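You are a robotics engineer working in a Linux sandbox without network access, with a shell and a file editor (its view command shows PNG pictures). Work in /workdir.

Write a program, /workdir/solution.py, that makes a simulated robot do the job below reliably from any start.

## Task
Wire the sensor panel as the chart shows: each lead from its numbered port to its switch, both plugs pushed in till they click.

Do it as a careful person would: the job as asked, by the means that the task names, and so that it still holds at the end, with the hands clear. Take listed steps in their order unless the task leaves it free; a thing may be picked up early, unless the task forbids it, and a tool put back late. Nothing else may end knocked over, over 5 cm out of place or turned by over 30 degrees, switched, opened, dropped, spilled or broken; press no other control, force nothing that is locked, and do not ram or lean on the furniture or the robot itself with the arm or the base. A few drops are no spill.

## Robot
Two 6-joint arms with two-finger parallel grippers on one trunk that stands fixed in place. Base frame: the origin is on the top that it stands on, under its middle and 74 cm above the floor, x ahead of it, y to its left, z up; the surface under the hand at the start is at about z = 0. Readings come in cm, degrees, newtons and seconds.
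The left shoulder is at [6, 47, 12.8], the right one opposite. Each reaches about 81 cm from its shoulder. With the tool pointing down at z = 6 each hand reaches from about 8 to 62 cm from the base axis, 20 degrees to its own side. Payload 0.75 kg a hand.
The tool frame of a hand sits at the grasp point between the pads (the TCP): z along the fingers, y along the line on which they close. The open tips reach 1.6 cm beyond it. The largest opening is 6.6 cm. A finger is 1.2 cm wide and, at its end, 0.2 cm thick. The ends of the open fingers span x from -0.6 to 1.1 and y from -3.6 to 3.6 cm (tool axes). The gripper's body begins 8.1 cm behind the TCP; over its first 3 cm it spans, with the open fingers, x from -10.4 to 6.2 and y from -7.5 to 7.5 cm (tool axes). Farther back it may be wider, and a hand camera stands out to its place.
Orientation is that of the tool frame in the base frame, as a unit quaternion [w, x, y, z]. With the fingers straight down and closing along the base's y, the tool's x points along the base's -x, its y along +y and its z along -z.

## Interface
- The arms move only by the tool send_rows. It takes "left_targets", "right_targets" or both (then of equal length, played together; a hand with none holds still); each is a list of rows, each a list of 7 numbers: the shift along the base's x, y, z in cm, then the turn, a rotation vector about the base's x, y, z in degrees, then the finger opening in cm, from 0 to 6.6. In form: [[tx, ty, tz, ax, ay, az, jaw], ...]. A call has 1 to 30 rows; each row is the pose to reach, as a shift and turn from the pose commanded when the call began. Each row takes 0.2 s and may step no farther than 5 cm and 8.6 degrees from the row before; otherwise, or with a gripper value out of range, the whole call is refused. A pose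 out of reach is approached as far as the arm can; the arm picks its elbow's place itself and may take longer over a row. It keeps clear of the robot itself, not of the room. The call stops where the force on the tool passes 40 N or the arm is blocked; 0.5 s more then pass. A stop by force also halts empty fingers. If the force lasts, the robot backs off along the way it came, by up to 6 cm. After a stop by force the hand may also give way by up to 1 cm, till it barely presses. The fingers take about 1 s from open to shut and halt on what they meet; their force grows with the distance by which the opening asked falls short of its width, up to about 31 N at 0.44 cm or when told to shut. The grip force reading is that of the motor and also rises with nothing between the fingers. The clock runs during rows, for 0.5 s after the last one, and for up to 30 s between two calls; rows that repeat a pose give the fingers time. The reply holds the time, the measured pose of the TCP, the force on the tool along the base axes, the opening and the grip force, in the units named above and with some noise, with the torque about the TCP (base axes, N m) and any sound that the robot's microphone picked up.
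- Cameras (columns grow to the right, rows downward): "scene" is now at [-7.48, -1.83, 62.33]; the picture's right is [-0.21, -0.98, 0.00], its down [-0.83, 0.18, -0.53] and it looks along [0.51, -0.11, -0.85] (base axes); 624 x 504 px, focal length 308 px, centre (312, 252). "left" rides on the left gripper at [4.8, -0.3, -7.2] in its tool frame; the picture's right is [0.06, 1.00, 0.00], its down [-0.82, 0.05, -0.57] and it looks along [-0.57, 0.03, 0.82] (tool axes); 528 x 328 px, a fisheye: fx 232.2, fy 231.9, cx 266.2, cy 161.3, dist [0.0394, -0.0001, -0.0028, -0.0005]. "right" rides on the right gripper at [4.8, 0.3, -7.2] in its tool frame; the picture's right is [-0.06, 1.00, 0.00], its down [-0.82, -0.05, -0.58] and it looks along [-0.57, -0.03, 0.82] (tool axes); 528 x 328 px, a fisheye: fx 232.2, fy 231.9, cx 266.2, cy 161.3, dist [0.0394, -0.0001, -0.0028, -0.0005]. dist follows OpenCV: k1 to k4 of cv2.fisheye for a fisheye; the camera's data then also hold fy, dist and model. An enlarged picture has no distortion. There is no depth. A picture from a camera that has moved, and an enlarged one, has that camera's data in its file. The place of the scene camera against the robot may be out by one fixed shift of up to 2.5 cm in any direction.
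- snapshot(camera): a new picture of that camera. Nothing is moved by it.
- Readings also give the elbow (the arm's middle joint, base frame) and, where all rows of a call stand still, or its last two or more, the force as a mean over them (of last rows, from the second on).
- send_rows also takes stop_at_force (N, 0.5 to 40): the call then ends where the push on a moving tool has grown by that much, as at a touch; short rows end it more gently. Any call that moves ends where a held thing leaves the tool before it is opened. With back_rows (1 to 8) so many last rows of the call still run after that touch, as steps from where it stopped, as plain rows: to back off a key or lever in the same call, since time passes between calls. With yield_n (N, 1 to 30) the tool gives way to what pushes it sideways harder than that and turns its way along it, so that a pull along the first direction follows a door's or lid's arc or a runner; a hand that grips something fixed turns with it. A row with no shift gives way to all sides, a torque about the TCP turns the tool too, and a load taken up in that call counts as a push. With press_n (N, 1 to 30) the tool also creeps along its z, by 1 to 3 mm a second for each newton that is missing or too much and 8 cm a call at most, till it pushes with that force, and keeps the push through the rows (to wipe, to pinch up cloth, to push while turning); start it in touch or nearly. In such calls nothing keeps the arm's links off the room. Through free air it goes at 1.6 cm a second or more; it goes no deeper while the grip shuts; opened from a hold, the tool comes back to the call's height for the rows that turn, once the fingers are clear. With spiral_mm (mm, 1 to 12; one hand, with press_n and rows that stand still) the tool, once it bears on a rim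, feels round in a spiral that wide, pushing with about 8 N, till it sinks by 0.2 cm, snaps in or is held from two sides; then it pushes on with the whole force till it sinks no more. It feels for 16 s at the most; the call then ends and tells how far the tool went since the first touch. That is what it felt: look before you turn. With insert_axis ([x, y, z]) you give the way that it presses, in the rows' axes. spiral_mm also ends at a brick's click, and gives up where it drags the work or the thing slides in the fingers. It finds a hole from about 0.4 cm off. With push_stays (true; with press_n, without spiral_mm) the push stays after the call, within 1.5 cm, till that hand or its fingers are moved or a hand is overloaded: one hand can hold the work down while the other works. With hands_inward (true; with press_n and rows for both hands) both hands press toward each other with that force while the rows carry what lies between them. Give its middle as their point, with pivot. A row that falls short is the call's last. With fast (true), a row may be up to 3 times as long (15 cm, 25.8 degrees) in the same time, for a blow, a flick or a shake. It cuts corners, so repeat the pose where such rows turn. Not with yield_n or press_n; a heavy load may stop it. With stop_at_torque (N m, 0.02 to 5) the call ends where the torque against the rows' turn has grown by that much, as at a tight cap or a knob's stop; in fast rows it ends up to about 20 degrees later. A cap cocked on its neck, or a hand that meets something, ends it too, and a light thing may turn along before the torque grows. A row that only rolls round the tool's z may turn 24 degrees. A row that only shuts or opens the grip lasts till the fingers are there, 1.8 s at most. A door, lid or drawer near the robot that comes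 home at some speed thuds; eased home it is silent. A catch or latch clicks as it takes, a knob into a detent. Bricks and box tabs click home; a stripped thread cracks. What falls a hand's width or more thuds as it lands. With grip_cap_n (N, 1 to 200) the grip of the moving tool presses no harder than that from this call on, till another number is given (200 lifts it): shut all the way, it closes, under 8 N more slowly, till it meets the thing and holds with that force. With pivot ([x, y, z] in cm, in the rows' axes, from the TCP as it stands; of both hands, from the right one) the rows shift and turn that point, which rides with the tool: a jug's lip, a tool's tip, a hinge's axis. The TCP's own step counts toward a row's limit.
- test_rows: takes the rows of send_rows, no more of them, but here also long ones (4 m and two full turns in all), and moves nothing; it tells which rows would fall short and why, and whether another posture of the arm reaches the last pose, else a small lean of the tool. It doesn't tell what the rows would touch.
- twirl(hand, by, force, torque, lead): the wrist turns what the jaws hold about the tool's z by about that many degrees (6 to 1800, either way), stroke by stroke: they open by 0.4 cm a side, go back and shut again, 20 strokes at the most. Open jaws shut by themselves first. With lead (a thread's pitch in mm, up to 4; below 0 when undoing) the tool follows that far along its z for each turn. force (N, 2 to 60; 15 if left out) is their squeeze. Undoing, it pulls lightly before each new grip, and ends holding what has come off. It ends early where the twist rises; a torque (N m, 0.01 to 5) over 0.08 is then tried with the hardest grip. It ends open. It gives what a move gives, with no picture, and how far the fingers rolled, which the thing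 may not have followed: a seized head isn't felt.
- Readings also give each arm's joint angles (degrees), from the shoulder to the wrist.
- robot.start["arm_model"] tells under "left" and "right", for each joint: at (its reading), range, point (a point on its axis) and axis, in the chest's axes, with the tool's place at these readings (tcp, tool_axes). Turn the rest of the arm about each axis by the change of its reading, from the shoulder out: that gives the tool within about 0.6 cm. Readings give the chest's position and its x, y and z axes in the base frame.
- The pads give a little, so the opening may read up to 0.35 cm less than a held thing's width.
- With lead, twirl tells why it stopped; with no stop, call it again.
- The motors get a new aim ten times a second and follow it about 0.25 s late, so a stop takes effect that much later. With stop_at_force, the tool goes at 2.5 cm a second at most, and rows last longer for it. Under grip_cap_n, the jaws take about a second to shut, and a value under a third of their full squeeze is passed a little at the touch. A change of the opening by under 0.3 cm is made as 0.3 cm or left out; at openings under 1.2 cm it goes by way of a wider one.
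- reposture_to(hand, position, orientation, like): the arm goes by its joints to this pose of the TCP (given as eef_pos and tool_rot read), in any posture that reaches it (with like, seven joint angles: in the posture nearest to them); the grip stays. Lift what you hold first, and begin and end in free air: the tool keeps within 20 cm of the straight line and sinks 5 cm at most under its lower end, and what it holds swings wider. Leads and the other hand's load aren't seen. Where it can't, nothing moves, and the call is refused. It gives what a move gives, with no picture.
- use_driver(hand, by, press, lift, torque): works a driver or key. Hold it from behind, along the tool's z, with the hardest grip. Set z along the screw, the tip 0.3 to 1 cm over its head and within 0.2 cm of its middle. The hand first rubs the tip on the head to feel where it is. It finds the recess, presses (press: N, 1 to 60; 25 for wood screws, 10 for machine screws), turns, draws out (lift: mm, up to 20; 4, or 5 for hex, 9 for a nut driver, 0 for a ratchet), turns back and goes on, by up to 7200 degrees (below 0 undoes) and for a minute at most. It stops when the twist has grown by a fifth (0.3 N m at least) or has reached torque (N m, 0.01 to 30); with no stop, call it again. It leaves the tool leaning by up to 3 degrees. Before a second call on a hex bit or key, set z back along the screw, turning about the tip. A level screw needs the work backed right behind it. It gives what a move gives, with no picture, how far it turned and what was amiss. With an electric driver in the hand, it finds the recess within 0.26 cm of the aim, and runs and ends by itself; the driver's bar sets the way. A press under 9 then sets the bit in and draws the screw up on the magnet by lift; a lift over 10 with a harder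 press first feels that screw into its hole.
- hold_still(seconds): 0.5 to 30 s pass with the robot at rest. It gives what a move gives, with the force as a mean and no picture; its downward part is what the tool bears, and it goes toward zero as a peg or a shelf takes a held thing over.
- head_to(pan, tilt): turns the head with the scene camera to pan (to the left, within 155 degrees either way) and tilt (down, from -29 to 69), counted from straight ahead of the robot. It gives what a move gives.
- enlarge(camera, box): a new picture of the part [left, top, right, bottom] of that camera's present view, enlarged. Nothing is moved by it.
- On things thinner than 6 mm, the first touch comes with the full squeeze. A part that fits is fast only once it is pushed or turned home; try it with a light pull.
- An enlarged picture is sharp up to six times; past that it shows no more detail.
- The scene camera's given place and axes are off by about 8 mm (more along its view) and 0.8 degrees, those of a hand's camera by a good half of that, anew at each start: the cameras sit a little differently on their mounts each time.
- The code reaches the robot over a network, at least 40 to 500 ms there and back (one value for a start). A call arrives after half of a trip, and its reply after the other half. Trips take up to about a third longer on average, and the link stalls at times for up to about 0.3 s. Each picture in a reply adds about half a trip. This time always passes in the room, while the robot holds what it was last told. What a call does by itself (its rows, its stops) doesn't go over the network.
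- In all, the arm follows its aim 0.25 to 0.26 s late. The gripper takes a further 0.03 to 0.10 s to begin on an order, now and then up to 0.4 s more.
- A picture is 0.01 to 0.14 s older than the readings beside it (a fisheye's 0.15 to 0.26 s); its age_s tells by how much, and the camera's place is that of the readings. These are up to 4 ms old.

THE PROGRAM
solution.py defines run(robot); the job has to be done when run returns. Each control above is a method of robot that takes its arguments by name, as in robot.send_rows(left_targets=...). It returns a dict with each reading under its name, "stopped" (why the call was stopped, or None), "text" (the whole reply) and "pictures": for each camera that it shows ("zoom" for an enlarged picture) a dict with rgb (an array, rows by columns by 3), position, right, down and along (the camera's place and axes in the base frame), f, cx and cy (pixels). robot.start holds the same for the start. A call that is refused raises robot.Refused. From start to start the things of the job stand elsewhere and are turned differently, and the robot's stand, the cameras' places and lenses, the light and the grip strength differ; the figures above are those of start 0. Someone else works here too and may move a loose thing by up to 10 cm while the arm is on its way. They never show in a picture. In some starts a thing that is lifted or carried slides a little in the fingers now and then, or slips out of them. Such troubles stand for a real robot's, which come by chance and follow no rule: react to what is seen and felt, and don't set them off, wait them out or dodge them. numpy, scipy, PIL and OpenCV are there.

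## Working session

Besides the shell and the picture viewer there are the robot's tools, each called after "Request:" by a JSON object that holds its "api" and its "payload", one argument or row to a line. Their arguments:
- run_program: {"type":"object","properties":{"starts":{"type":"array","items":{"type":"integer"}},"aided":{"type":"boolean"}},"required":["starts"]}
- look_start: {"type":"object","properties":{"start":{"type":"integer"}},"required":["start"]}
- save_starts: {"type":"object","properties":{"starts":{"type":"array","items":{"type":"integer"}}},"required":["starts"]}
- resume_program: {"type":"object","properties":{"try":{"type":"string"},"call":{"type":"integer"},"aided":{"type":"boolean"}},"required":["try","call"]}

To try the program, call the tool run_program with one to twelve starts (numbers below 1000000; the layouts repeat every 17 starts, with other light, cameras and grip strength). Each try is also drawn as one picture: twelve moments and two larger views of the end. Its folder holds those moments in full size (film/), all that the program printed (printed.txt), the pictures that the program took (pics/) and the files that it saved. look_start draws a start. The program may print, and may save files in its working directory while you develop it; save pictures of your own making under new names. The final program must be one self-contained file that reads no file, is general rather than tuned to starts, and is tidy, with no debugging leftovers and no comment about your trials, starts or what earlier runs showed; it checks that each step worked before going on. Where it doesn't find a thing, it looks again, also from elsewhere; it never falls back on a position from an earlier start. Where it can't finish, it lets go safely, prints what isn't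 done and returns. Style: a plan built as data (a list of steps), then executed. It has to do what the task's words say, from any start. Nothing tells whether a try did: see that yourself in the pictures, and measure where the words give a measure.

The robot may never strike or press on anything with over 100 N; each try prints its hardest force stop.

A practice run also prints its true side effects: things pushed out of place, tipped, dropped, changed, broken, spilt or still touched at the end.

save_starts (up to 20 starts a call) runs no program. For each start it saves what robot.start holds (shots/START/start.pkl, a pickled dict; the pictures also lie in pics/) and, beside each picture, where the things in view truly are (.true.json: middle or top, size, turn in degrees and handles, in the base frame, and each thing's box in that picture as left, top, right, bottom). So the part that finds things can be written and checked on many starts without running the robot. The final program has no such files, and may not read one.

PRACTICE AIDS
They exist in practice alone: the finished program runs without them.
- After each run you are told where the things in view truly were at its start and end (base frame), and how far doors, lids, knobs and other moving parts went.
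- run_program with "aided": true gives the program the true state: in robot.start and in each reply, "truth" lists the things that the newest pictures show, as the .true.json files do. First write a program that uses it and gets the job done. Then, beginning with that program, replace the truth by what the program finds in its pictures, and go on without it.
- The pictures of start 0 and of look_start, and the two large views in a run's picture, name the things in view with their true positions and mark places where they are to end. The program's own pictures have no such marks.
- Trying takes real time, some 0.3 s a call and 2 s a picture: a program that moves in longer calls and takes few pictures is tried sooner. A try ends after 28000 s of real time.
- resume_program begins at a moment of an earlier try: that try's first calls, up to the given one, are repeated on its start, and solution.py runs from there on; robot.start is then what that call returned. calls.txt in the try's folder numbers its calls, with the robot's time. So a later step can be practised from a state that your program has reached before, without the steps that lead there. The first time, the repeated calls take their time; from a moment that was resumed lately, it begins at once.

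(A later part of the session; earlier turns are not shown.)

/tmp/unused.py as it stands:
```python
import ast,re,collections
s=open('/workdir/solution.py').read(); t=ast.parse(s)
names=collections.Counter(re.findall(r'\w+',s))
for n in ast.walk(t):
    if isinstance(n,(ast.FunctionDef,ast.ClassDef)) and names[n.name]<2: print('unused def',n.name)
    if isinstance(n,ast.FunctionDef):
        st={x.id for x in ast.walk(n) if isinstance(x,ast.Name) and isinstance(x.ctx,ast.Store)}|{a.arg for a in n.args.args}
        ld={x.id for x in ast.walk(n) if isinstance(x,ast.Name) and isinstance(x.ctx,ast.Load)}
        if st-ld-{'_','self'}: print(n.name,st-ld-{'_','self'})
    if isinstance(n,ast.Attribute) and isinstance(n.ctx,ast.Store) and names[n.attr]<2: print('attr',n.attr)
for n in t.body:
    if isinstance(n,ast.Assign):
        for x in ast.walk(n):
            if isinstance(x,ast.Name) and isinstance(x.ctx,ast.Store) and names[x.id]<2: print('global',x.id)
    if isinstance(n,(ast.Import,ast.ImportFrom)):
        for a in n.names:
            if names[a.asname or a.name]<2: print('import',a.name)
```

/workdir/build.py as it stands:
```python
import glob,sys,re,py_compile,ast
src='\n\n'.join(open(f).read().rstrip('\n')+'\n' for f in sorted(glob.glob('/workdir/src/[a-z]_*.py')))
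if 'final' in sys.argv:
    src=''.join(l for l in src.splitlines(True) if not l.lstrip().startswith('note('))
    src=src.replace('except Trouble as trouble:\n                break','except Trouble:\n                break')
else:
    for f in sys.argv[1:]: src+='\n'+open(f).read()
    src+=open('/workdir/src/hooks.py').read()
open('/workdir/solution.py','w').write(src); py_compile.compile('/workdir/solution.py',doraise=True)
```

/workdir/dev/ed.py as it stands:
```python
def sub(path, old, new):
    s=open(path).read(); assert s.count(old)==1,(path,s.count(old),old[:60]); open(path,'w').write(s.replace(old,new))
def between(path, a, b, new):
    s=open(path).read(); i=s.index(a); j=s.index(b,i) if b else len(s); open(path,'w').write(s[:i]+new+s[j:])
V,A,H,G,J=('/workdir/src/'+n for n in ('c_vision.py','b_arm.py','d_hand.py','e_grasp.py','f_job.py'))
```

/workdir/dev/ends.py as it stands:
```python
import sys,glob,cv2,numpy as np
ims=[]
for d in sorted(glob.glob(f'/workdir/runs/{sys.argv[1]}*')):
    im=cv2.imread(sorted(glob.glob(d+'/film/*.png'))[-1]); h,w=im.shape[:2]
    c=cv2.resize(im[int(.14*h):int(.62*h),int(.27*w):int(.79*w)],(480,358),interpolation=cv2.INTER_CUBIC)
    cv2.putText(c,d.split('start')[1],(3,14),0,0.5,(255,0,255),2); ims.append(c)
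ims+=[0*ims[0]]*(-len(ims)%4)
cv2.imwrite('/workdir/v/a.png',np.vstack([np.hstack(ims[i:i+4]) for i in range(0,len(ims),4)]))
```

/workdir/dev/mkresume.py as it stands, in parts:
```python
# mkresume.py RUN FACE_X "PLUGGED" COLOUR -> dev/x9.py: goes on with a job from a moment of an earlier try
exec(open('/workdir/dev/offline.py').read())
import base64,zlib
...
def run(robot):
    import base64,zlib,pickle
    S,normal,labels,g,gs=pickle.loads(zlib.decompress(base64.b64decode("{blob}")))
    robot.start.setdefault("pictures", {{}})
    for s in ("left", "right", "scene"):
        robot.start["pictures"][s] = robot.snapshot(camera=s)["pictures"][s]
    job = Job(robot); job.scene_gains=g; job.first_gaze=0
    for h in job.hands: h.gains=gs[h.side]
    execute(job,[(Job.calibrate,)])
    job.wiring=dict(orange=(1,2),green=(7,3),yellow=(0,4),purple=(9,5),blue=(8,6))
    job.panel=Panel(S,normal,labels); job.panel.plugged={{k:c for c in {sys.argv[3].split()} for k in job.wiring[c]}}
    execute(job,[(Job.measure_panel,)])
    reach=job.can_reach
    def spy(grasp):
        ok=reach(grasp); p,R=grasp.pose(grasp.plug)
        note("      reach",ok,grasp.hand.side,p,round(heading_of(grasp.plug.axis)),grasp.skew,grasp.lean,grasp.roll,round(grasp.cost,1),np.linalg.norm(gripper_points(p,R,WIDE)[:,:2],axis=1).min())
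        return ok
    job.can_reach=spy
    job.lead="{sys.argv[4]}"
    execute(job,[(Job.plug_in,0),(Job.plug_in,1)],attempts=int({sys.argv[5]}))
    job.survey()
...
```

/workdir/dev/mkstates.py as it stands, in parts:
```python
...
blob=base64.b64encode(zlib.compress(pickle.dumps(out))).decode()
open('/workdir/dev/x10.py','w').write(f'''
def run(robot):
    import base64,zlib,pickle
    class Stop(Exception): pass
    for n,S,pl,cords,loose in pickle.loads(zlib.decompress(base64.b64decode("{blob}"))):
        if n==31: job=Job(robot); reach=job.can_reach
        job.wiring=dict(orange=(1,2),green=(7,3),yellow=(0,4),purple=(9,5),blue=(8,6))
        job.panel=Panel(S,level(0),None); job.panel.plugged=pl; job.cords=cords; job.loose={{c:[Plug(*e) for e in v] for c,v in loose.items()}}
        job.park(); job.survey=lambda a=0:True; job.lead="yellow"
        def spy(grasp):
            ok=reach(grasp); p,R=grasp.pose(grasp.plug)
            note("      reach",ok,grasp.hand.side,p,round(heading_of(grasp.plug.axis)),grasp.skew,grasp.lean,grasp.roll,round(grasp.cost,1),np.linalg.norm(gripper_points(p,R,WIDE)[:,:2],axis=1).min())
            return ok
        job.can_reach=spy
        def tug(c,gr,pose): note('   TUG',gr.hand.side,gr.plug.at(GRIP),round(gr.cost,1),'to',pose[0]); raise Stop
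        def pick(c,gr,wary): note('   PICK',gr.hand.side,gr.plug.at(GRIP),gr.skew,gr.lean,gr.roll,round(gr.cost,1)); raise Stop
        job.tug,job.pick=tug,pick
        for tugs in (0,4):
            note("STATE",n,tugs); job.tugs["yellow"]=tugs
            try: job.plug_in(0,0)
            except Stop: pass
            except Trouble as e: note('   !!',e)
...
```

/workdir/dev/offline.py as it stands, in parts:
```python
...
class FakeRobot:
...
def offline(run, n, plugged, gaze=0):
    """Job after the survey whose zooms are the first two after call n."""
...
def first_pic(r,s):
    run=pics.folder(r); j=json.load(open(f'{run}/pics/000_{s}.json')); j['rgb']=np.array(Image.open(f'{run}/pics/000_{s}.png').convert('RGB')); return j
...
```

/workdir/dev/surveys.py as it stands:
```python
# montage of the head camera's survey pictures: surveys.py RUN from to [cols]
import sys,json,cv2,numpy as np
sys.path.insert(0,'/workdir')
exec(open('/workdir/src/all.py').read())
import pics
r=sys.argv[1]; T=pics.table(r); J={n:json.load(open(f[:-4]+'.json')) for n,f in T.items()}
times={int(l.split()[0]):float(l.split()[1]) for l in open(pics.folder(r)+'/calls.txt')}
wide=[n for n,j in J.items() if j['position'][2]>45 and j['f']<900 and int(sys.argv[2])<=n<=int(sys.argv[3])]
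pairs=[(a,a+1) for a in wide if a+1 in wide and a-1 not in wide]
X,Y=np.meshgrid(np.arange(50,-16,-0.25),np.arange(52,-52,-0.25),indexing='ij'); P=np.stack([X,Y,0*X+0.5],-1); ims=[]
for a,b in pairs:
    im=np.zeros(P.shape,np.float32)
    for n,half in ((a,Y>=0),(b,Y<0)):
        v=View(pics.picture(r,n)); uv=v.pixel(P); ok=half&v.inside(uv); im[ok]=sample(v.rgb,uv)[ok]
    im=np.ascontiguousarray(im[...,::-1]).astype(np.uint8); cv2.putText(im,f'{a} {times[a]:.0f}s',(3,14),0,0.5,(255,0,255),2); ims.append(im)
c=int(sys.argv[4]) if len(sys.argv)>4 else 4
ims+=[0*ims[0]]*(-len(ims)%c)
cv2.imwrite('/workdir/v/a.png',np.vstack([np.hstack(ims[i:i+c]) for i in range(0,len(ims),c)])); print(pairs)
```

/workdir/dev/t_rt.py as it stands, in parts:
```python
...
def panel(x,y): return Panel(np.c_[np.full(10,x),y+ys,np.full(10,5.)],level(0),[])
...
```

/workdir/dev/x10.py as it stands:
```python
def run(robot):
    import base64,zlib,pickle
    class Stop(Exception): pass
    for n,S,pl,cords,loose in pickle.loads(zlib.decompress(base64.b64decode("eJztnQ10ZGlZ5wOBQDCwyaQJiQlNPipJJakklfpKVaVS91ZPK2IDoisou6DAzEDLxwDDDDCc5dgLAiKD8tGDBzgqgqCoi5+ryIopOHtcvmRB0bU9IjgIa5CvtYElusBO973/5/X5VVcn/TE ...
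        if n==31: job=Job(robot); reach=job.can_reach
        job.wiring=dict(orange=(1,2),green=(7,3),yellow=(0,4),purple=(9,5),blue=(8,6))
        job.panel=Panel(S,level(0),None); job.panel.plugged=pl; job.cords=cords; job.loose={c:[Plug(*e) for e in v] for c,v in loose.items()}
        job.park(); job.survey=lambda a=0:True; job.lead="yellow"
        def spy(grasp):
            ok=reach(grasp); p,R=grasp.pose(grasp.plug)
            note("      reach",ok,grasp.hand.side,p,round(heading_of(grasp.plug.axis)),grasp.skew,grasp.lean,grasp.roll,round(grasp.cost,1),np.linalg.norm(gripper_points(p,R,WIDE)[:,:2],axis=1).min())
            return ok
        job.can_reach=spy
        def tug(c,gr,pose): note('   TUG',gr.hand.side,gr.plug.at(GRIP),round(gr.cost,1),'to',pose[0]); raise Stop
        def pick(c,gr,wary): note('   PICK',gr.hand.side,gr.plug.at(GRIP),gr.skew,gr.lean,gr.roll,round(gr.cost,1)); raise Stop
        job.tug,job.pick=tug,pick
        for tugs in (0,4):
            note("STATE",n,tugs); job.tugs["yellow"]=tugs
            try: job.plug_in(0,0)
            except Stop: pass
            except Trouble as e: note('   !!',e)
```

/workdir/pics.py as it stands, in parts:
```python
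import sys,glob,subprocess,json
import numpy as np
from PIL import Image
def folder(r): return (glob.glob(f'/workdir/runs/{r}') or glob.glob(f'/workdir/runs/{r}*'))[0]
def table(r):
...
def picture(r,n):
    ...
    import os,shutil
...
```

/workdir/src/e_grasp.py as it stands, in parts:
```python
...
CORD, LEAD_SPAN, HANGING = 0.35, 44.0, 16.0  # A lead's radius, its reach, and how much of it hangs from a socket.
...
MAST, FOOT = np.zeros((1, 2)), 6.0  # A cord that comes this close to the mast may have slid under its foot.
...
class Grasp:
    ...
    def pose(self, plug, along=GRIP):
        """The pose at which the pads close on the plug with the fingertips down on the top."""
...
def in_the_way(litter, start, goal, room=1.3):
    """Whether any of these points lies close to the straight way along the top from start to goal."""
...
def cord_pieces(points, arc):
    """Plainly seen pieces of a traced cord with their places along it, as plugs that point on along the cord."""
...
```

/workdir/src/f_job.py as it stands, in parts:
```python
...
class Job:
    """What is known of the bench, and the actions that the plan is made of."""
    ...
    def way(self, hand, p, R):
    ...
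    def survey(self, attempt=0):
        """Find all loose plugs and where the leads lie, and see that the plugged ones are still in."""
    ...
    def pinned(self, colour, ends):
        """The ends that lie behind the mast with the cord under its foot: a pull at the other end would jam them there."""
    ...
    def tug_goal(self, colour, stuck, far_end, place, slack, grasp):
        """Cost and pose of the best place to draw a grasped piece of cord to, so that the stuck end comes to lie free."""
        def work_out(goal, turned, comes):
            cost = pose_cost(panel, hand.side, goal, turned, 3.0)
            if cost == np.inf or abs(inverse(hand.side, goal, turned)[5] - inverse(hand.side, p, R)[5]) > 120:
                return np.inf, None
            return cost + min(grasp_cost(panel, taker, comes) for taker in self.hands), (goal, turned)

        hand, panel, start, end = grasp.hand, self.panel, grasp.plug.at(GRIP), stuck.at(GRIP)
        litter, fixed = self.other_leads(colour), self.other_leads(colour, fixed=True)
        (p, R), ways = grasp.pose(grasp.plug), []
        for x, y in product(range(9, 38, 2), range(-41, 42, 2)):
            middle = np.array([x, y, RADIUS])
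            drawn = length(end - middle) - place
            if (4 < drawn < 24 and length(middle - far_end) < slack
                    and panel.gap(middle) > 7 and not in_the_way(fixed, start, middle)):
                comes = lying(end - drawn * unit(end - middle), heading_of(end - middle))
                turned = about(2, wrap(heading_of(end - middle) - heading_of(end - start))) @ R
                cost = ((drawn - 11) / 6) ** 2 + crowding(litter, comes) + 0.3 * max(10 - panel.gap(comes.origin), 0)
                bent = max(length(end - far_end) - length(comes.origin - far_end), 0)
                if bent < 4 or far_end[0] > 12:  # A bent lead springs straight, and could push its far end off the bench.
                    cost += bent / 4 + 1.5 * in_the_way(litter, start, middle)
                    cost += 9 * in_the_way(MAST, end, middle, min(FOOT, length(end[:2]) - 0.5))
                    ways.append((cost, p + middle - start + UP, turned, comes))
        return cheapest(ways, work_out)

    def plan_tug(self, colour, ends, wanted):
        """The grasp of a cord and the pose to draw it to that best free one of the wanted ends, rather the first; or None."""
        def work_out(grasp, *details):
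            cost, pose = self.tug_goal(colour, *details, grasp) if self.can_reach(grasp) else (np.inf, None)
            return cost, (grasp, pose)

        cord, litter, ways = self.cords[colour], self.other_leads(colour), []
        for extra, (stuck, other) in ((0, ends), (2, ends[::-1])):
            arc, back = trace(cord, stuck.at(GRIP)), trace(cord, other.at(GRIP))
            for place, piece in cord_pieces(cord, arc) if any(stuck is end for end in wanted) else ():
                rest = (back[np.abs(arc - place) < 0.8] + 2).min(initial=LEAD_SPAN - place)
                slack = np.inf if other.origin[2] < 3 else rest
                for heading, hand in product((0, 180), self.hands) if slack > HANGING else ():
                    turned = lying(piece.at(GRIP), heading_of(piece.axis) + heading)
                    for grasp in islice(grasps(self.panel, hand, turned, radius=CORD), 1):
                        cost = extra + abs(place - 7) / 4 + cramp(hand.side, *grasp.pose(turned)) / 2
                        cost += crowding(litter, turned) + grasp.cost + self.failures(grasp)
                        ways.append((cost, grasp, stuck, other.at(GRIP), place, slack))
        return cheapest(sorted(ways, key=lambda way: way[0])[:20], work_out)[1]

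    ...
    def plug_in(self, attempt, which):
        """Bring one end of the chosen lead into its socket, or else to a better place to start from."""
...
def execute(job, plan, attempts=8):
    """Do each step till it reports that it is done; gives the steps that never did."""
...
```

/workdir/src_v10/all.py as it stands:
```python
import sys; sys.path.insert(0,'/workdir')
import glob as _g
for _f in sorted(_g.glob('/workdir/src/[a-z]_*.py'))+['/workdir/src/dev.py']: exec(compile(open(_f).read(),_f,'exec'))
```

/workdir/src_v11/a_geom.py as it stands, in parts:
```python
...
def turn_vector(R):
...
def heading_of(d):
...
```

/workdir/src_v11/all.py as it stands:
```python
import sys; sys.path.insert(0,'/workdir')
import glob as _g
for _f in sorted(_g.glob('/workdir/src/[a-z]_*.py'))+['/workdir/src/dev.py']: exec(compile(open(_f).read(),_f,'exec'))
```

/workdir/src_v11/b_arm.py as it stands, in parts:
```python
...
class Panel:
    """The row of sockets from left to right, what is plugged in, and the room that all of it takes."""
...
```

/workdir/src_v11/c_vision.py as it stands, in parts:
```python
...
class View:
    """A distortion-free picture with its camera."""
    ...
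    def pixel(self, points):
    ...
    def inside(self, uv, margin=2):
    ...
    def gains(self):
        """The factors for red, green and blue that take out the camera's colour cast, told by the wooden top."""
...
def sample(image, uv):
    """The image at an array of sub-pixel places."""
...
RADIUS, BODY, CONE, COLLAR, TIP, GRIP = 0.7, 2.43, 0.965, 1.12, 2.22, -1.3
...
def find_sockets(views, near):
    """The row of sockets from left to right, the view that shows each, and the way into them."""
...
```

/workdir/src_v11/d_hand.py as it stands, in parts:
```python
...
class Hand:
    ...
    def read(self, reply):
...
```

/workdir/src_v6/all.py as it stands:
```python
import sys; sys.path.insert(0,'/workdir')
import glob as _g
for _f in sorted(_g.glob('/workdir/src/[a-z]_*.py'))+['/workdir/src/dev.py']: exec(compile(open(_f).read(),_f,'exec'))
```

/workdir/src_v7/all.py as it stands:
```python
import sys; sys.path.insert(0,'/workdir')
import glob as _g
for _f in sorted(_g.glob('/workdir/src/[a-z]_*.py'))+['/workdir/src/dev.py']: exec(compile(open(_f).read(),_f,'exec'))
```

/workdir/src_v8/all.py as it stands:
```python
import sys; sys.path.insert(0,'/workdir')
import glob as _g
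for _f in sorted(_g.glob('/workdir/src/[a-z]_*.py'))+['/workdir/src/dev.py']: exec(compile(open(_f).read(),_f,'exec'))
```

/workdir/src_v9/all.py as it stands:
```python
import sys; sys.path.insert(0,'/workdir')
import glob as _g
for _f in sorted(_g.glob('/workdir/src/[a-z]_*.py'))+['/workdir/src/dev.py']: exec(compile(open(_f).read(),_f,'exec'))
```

```bash
cd /workdir && python3 dev/surveys.py 068_start4004 0 2000 8 > /tmp/p.txt; cut -c1-700 /tmp/p.txt; python3 -c "
import cv2; im=cv2.imread('v/a.png'); print(im.shape); cv2.imwrite('v/a.png',cv2.resize(im,None,fx=0.6,fy=0.6,interpolation=cv2.INTER_AREA))"
```

```text
[(31, 32), (75, 76), (119, 120), (123, 124), (165, 166), (205, 206), (210, 211), (261, 262), (294, 295), (333, 334), (376, 377), (421, 422), (426, 427), (490, 491), (534, 535), (539, 540), (583, 584), (623, 624), (659, 660), (695, 696), (730, 731), (743, 744), (771, 772), (805, 806), (853, 854), (858, 859), (863, 864), (868, 869), (873, 874), (878, 879), (883, 884), (905, 906), (926, 927), (975, 976), (1012, 1013), (1061, 1062), (1128, 1129), (1133, 1134), (1138, 1139), (1181, 1182), (1187, 1188), (1193, 1194), (1199, 1200), (1205, 1206)]
(1584, 3328, 3)
```

View /workdir/v/a.png

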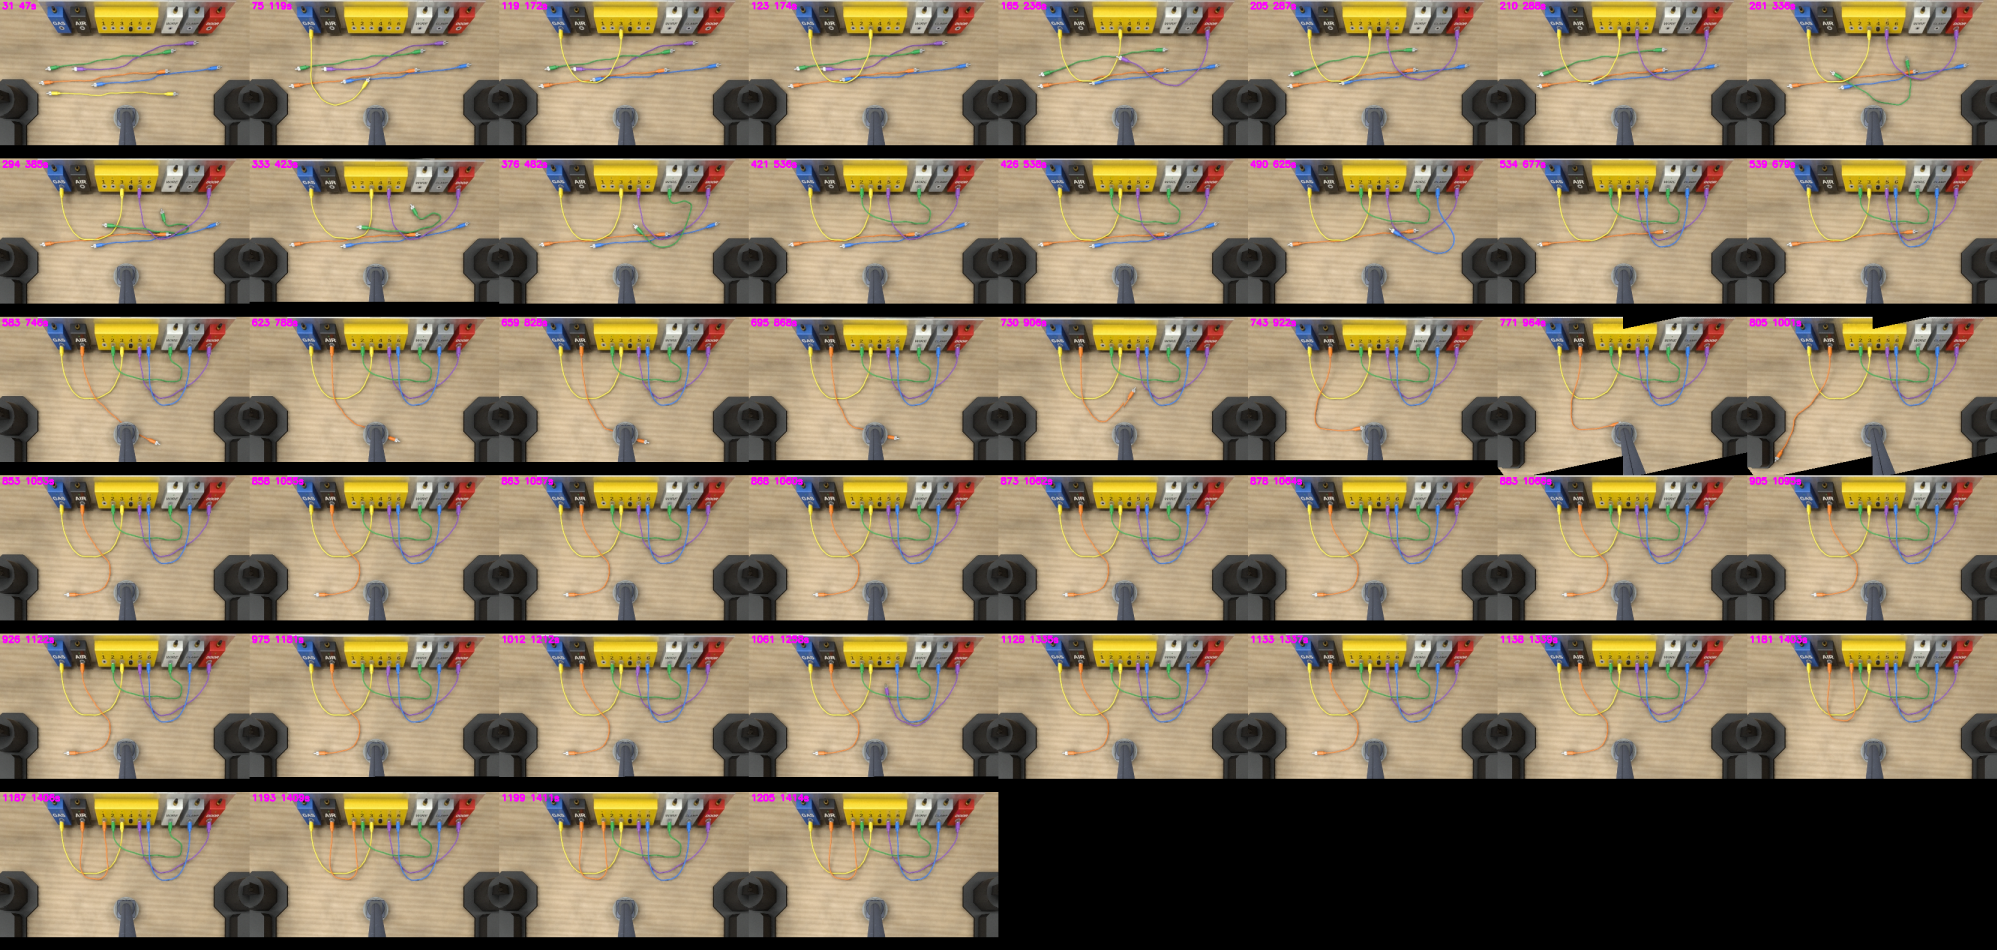

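```bash
cd /workdir && cp -r src src_v12 && cat > /tmp/e5.py <<'EOF'
exec(open('dev/ed.py').read())
sub(J,'''            for place, piece in cord_pieces(cord, arc) if any(stuck is end for end in wanted) else ():
''','''            pieces = [*cord_pieces(cord, arc)] + [(0, stuck)] * bool(stuck.score and self.pinned(colour, [stuck]))
            for place, piece in pieces if any(stuck is end for end in wanted) else ():
''')
sub(J,'''turned, radius=CORD), 1):''','''turned, radius=CORD if place else RADIUS), 1):''')
sub(J,'''heading_of(end - middle) - heading_of(end - start))) @ R''','''heading_of(end - middle) - heading_of(end - start + stuck.axis))) @ R''')
sub(J,'''cost += 9 * in_the_way(MAST''','''cost += 20 * in_the_way(MAST''')
sub(J,'''key=lambda way: way[0])[:20], work_out)[1]''','''key=lambda way: way[0])[:40 if self.pinned(colour, wanted) else 20], work_out)[1]''')
EOF
python3 /tmp/e5.py && cat > dev/mkstates2.py <<'EOF'
exec(open('/workdir/dev/offline.py').read())
import base64,zlib
r='068_start4004'; g=View(first_pic(r,'scene')).gains()
vs=[View(pics.picture(r,k),0,g) for k in (18,19)]
found,normal=find_sockets(vs,np.array([36,2,7.])); S=np.array([c for c,_ in found])
shift=np.array([33.9-S[:,0].mean(),25-S[0,1],0]); out=[]
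pl={0:'yellow',4:'yellow',1:'orange',7:'green',3:'green',9:'purple',5:'purple',8:'blue',6:'blue'}
for n in (583,623,659,695,743):
    job=Job(FakeRobot()); job.wiring=dict(orange=(1,2),green=(7,3),yellow=(0,4),purple=(9,5),blue=(8,6))
    job.panel=Panel(S+shift,normal,None); job.panel.plugged=dict(pl)
    views=[View(pics.picture(r,k),shift,g) for k in (n,n+1)]
    job.park=lambda:None; job.turn_head=lambda g:None; job.first_gaze=0; job.zoom=lambda a,b:views.pop(0); job.check_seating=lambda measure:None
    job.survey(1); print(n,LAST[-1])
    out.append((n,job.panel.sockets,pl,job.cords,{c:[(e.origin,e.axis,e.score) for e in v] for c,v in job.loose.items()}))
blob=base64.b64encode(zlib.compress(pickle.dumps(out))).decode()
s=open('/workdir/dev/x10.py').read()
s=re.sub(r'b64decode\(".*?"\)',lambda m:f'b64decode("{blob}")',s).replace('n==31','n==583').replace('job.lead="yellow"','job.lead="orange"').replace('(0,4):','(0,):').replace('job.plug_in(0,0)','job.plug_in(0,1)').replace('job.tugs["yellow"]','job.tugs["orange"]')
s=s.replace("'to',pose[0])","'to',pose[0],round(heading_of(gr.plug.axis)),gr.skew,gr.lean,gr.roll,turn_vector(pose[1]@gr.pose(gr.plug)[1].T))")
open('/workdir/dev/x11.py','w').write(s)
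EOF
python3 dev/mkstates2.py && python3 build.py dev/x11.py
```

```text
583 ('survey', {'o': [(-3, -11, -114, 1.0)]})
623 ('survey', {'o': [(-2, -6, 72, 0.88)]})
659 ('survey', {'o': [(-3, -6, 76, 0.87)]})
695 ('survey', {'o': [(-1, -7, -102, 0.85)]})
743 ('survey', {'o': [(2, 7, -80, 0.99)]})
```

Request:
{"api": "run_program", "payload": {
  "starts": [9],
  "aided": true
}}

```text
start 9: the program ran to its end; ended at 22 s after 38 calls; force stops 0; side effects: none; picture: runs/069_start9/film.png
truly, at the start (base frame, cm): orange lead middle [17.3, 8.9, 0.3]; orange plug middle [14.9, 33.3, 0.7], turned 9.0 degrees; orange plug middle [19.6, -15.4, 0.7], turned -178.0 degrees; green lead middle [24.8, 6.5, 0.4]; green plug middle [21.0, 30.7, 0.7], turned -172.0 degrees; green plug middle [27.9, -17.8, 0.7], turned 11.0 degrees; yellow lead middle [10.5, 5.7, 0.3]; yellow plug middle [10.5, 30.2, 0.7], turned 3.0 degrees; yellow plug middle [10.4, -18.8, 0.7], turned 176.0 degrees; purple lead middle [25.5, -3.8, 0.3]; purple plug middle [20.5, 19.7, 0.7], turned 3.0 degrees; purple plug middle [31.5, -27.1, 0.7], turned -179.0 degrees; blue lead middle [17.6, -12.6, 0.3]; blue plug middle [14.2, 11.6, 0.7], turned -175.0 degrees; blue plug middle [21.2, -36.9, 0.7], turned 12.0 degrees; wiring chart middle [53.2, -0.9, 17.3], turned -94.0 degrees
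truly, at the end (base frame, cm): orange lead middle [17.3, 8.9, 0.3]; orange plug middle [14.9, 33.3, 0.7], turned 9.0 degrees; orange plug middle [19.6, -15.4, 0.7], turned -178.0 degrees; green lead middle [24.8, 6.5, 0.4]; green plug middle [21.0, 30.7, 0.7], turned -172.0 degrees; green plug middle [27.9, -17.8, 0.7], turned 11.0 degrees; yellow lead middle [10.5, 5.7, 0.3]; yellow plug middle [10.5, 30.2, 0.7], turned 3.0 degrees; yellow plug middle [10.4, -18.8, 0.7], turned 176.0 degrees; purple lead middle [25.5, -3.8, 0.3]; purple plug middle [20.5, 19.7, 0.7], turned 3.0 degrees; purple plug middle [31.5, -27.1, 0.7], turned -179.0 degrees; blue lead middle [17.6, -12.6, 0.3]; blue plug middle [14.2, 11.6, 0.7], turned -175.0 degrees; blue plug middle [21.2, -36.9, 0.7], turned 12.0 degrees
```

```bash
cd /workdir && grep -E "STATE|TUG|PICK|!!|Error|end t|reach False" runs/069_start9/log.txt | cut -c1-130 | head -40
```

```text
[2] STATE 583 0
[7]    TUG right [ -2.79 -10.73   0.7 ] 4.9 to [  8.93 -19.15   2.64] 66 0 28 0 [  -0.      0.   -100.88]
[7] STATE 623 0
[17]       reach False right [3.88 6.67 1.62] 74 10 0 15 18.5 3.9
[18]    TUG left [5.44 9.92 0.7 ] 0.0 to [19.1  27.12  2.64] -129 0 28 0 [ 0.   -0.   -7.71]
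[18] STATE 659 0
[28]    TUG left [4.29 9.89 0.7 ] 0.0 to [17.13 29.09  2.64] -148 0 28 0 [ 0.    0.   -5.02]
[28] STATE 695 0
[37]    TUG right [-1.26 -6.58  0.7 ] 10.8 to [ 10.77 -21.45   2.68] 78 0 42 -8 [   0.     -0.   -128.14]
[37] STATE 743 0
[38]    PICK left [2.22 7.13 0.7 ] -20 35 -15 5.5
[38] end t 6.3
```

```bash
cd /workdir && python3 dev/mkresume.py 068_start4004 33.9 "yellow green purple blue" orange 7 && python3 - <<'EOF'
s=open('dev/x9.py').read()
s=s.replace("    execute(job,[(Job.measure_panel,)])\n","    job.panel.plugged[1]='orange'; job.scene_shift=np.array([33.9-S[:,0].mean(),25-S[0,1],0]); job.panel.sockets=S+job.scene_shift\n")
open('dev/x9.py','w').write(s)
EOF
python3 build.py dev/x9.py; sed -n 578,584p runs/068_start4004/calls.txt
```

```text
578 737.8 s send_rows
579 738.7 s send_rows
580 740.1 s send_rows
581 741.5 s send_rows
582 745.4 s send_rows
583 745.5 s enlarge
584 745.6 s enlarge
```

Request:
{"api": "resume_program", "payload": {
  "try": "068_start4004",
  "call": 582,
  "aided": true
}}

```text
start 4004: the program ran to its end; ended at 1000 s after 242 calls; force stops 0; side effects: none; picture: runs/070_start4004/film.png
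truly, at the start (base frame, cm): orange lead middle [17.3, 8.9, 0.3]; orange plug middle [14.9, 33.3, 0.7], turned 9.0 degrees; orange plug middle [19.6, -15.4, 0.7], turned -178.0 degrees; green lead middle [24.8, 6.5, 0.4]; green plug middle [21.0, 30.7, 0.7], turned -172.0 degrees; green plug middle [27.9, -17.8, 0.7], turned 11.0 degrees; yellow lead middle [10.5, 5.7, 0.3]; yellow plug middle [10.5, 30.2, 0.7], turned 3.0 degrees; yellow plug middle [10.4, -18.8, 0.7], turned 176.0 degrees; purple lead middle [25.5, -3.8, 0.3]; purple plug middle [20.5, 19.7, 0.7], turned 3.0 degrees; purple plug middle [31.5, -27.1, 0.7], turned -179.0 degrees; blue lead middle [17.6, -12.6, 0.3]; blue plug middle [14.2, 11.6, 0.7], turned -175.0 degrees; blue plug middle [21.2, -36.9, 0.7], turned 12.0 degrees; wiring chart middle [53.2, -0.9, 17.3], turned -94.0 degrees
truly, at the end (base frame, cm): orange lead middle [15.8, 2.6, 1.6]; orange plug middle [32.8, 8.5, 5.1], turned -107.0 degrees; orange plug middle [19.0, 4.8, 0.7], turned -119.0 degrees; green lead middle [24.3, -10.3, 3.2]; green plug middle [32.8, 5.1, 5.0], turned 90.0 degrees; green plug middle [32.8, -17.0, 5.0], turned 89.0 degrees; yellow lead middle [21.0, 13.8, 2.1]; yellow plug middle [32.8, 25.0, 5.0], turned -87.0 degrees; yellow plug middle [32.7, 1.7, 4.9], turned -93.0 degrees; purple lead middle [21.5, -17.8, 2.5]; purple plug middle [32.8, -31.9, 5.0], turned -91.0 degrees; purple plug middle [32.7, -5.1, 4.9], turned 92.0 degrees; blue lead middle [20.1, -16.9, 2.8]; blue plug middle [32.8, -8.5, 5.0], turned -89.0 degrees; blue plug middle [32.8, -24.5, 5.0], turned 91.0 degrees
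plug_in: the orange cord isn't where it was
let_go: the right arm fell short
The orange plug has come out of its socket.
```

```bash
cd /workdir && grep -vE "place |touch|ring|push|calibrate|would fall|hold|down|held|reach |== plug " runs/070_start4004/log.txt | cut -c1-150 | head -40
```

```text
[18] == plug_in 0 0
[27]   seat 0:-0.04(0.00) 1:-0.06(0.00) 3:-0.09(0.00) 4:0.06(0.00) 5:0.08(0.00) 6:-0.08(0.00) 7:-0.05(0.00) 8:-0.08(0.00) 9:-0.01(0.00) set()
[27] survey {'o': [(-3, -11, -115, 1.0)]}
[27] == plug_in 1 0
[32]   seat 0:-0.04(-0.00) 1:-0.06(-0.01) 3:-0.09(0.00) 4:0.05(-0.01) 5:0.09(0.01) 6:-0.07(0.01) 7:-0.05(-0.00) 8:-0.10(-0.02) 9:-0.01(-0.01) set()
[32] survey {'o': [(-3, -11, -115, 1.0)]}
[32] wanted 0 1
[37] tug orange [ -2.82 -10.73   0.7 ] 65 right 0 28 0 gap 36.7 to [  8.93 -19.14   2.64]
[42]    cord [-1.18  0.54  0.  ] [-1.23  0.57  0.  ]
[51]    shut 1.29 [-0.3   0.03  0.19]
[57]    ** ['heard: thud']
[57] == plug_in 1 1
[63]   seat 0:-0.06(-0.01) 1:-0.02(0.04) 3:-0.09(0.00) 4:0.05(-0.01) 5:0.09(0.01) 6:-0.07(0.01) 7:-0.05(-0.01) 8:-0.02(0.06) 9:-0.01(-0.00) set()
[63] survey {'o': [(-6, -6, 159, 1.0)]}
[63] wanted 0 1
[100] tug orange [-5.61 -5.86  0.7 ] -21 right 10 35 8 gap 39.5 to [  8.62 -15.07   2.72]
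[103] !! the orange cord isn't where it was
[104]    ** ["right hand out of reach, approached as far as the arm can: row 3 (row 3: the arm would meet the robot's body; short by 1.2 cm and 0.0 de
[104] !! the right arm fell short
[112] == plug_in 1 2
[117]   seat 0:-0.05(-0.01) 1:-0.01(0.04) 3:-0.09(0.00) 4:0.04(-0.02) 5:0.09(0.01) 6:-0.07(0.01) 7:-0.05(-0.01) 8:-0.11(-0.03) 9:-0.01(-0.00) set()
[117] survey {}
[117] wanted 0 1
[126] tug orange [11.33  1.33  0.7 ] -137 left 0 28 0 gap 22.6 to [19.12 -2.89  2.64]
[131]    cord [ 0.32 -0.35  0.  ] [ 0.32 -0.35  0.  ]
[138]    shut 0.31 [ 0.18 -0.12  0.52]
[142] == plug_in 1 3
[151] survey {}
[151] wanted 0 1
[157] tug orange [10.18  2.55  0.7 ] -162 right 0 28 0 gap 23.7 to [17.15 -4.95  2.64]
[163]    cord [-0.34  1.06  0.  ] [-0.37  1.17  0.  ]
[175]    shut 0.31 [ 0.42  0.03 -0.3 ]
[181]    ** ['heard: pop']
[181] == plug_in 1 4
[188] survey {'o': [(-9, 7, 131, 1.0), (32, 9, 0, 0.78)]}
[188] wanted 0 2
[189] pick orange left 0 35 -15 5.8 gap 2.2
[192]    seen [32.42  8.63  0.99] 0 0 1.0 0.72 shift [-0.61 -0.43  0.  ]
[195]    seen [32.53  8.67  0.98] 0 -1 0.75
[198]    shut 1.29 [ 0.02 -0.05  0.04]
```

```bash
cd /workdir && cat > /tmp/m.py <<'EOF'
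exec(open('/workdir/src/all.py').read())
import glob,json
from PIL import Image
fs=sorted(glob.glob('/workdir/runs/070_start4004/pics/*_zoom.png'),key=lambda f:int(f.split('/')[-1].split('_')[0]))
J=[json.load(open(f[:-4]+'.json')) for f in fs]
wide=[k for k,j in enumerate(J) if j['position'][2]>45 and j['f']<900]
pairs=[(a,a+1) for a in wide if a+1 in wide and a-1 not in wide][-8:]
X,Y=np.meshgrid(np.arange(30,-14,-0.15),np.arange(24,-24,-0.15),indexing='ij'); P=np.stack([X,Y,0*X+0.5],-1); ims=[]
for a,b in pairs[1:7]:
    im=np.zeros(P.shape,np.float32)
    for n,half in ((a,Y>=0),(b,Y<0)):
        v=View({**J[n],'rgb':np.array(Image.open(fs[n]).convert('RGB'))}); uv=v.pixel(P); ok=half&v.inside(uv); im[ok]=sample(v.rgb,uv)[ok]
    ims.append(np.ascontiguousarray(im[...,::-1]).astype(np.uint8))
cv2.imwrite('/workdir/v/a.png',np.hstack(ims))
EOF
python3 /tmp/m.py; awk -F'[][]' '$2>=50 && $2<=57' runs/070_start4004/log.txt | cut -c1-120; sed -n '633,640p' runs/070_start4004/calls.txt | tr '\n' ';'
```

```text
[50]    touch 0.8 0.22 9.5
[51]    shut 1.29 [-0.3   0.03  0.19]
[57]    ** ['heard: thud']
[57] == plug_in 1 1
[57] == plug orange 2
633 796.1 s send_rows;634 797.9 s send_rows;635 802.6 s send_rows;636 803.6 s send_rows;637 805.3 s send_rows;638 805.4 s test_rows;639 807.6 s send_rows;640 812.8 s send_rows;
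```

View /workdir/v/a.png

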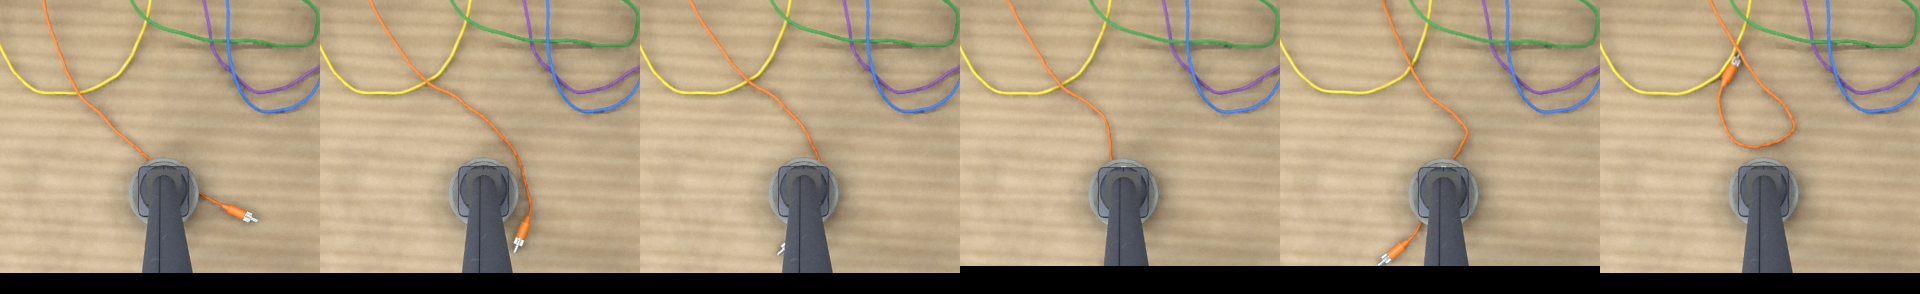

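```bash
cd /workdir && rm -r src && cp -r src_v12 src && cp final_v4.py solution.py && cmp final_v4.py solution.py && wc solution.py && python3 /tmp/unused.py; python3 dev/ends.py 068; ls
```

```text
 1795 11427 90920 solution.py
unused def run
__pycache__
build.py
chk.py
data
dev
final_v1.py
final_v2.py
final_v3.py
final_v4.py
lg.sh
mk
mont.py
pics
pics.py
runs
shots
sm.sh
solution.py
src
src_v1
src_v10
src_v11
src_v12
src_v2
src_v3
src_v4
src_v5
src_v6
src_v7
src_v8
src_v9
start0
v
```

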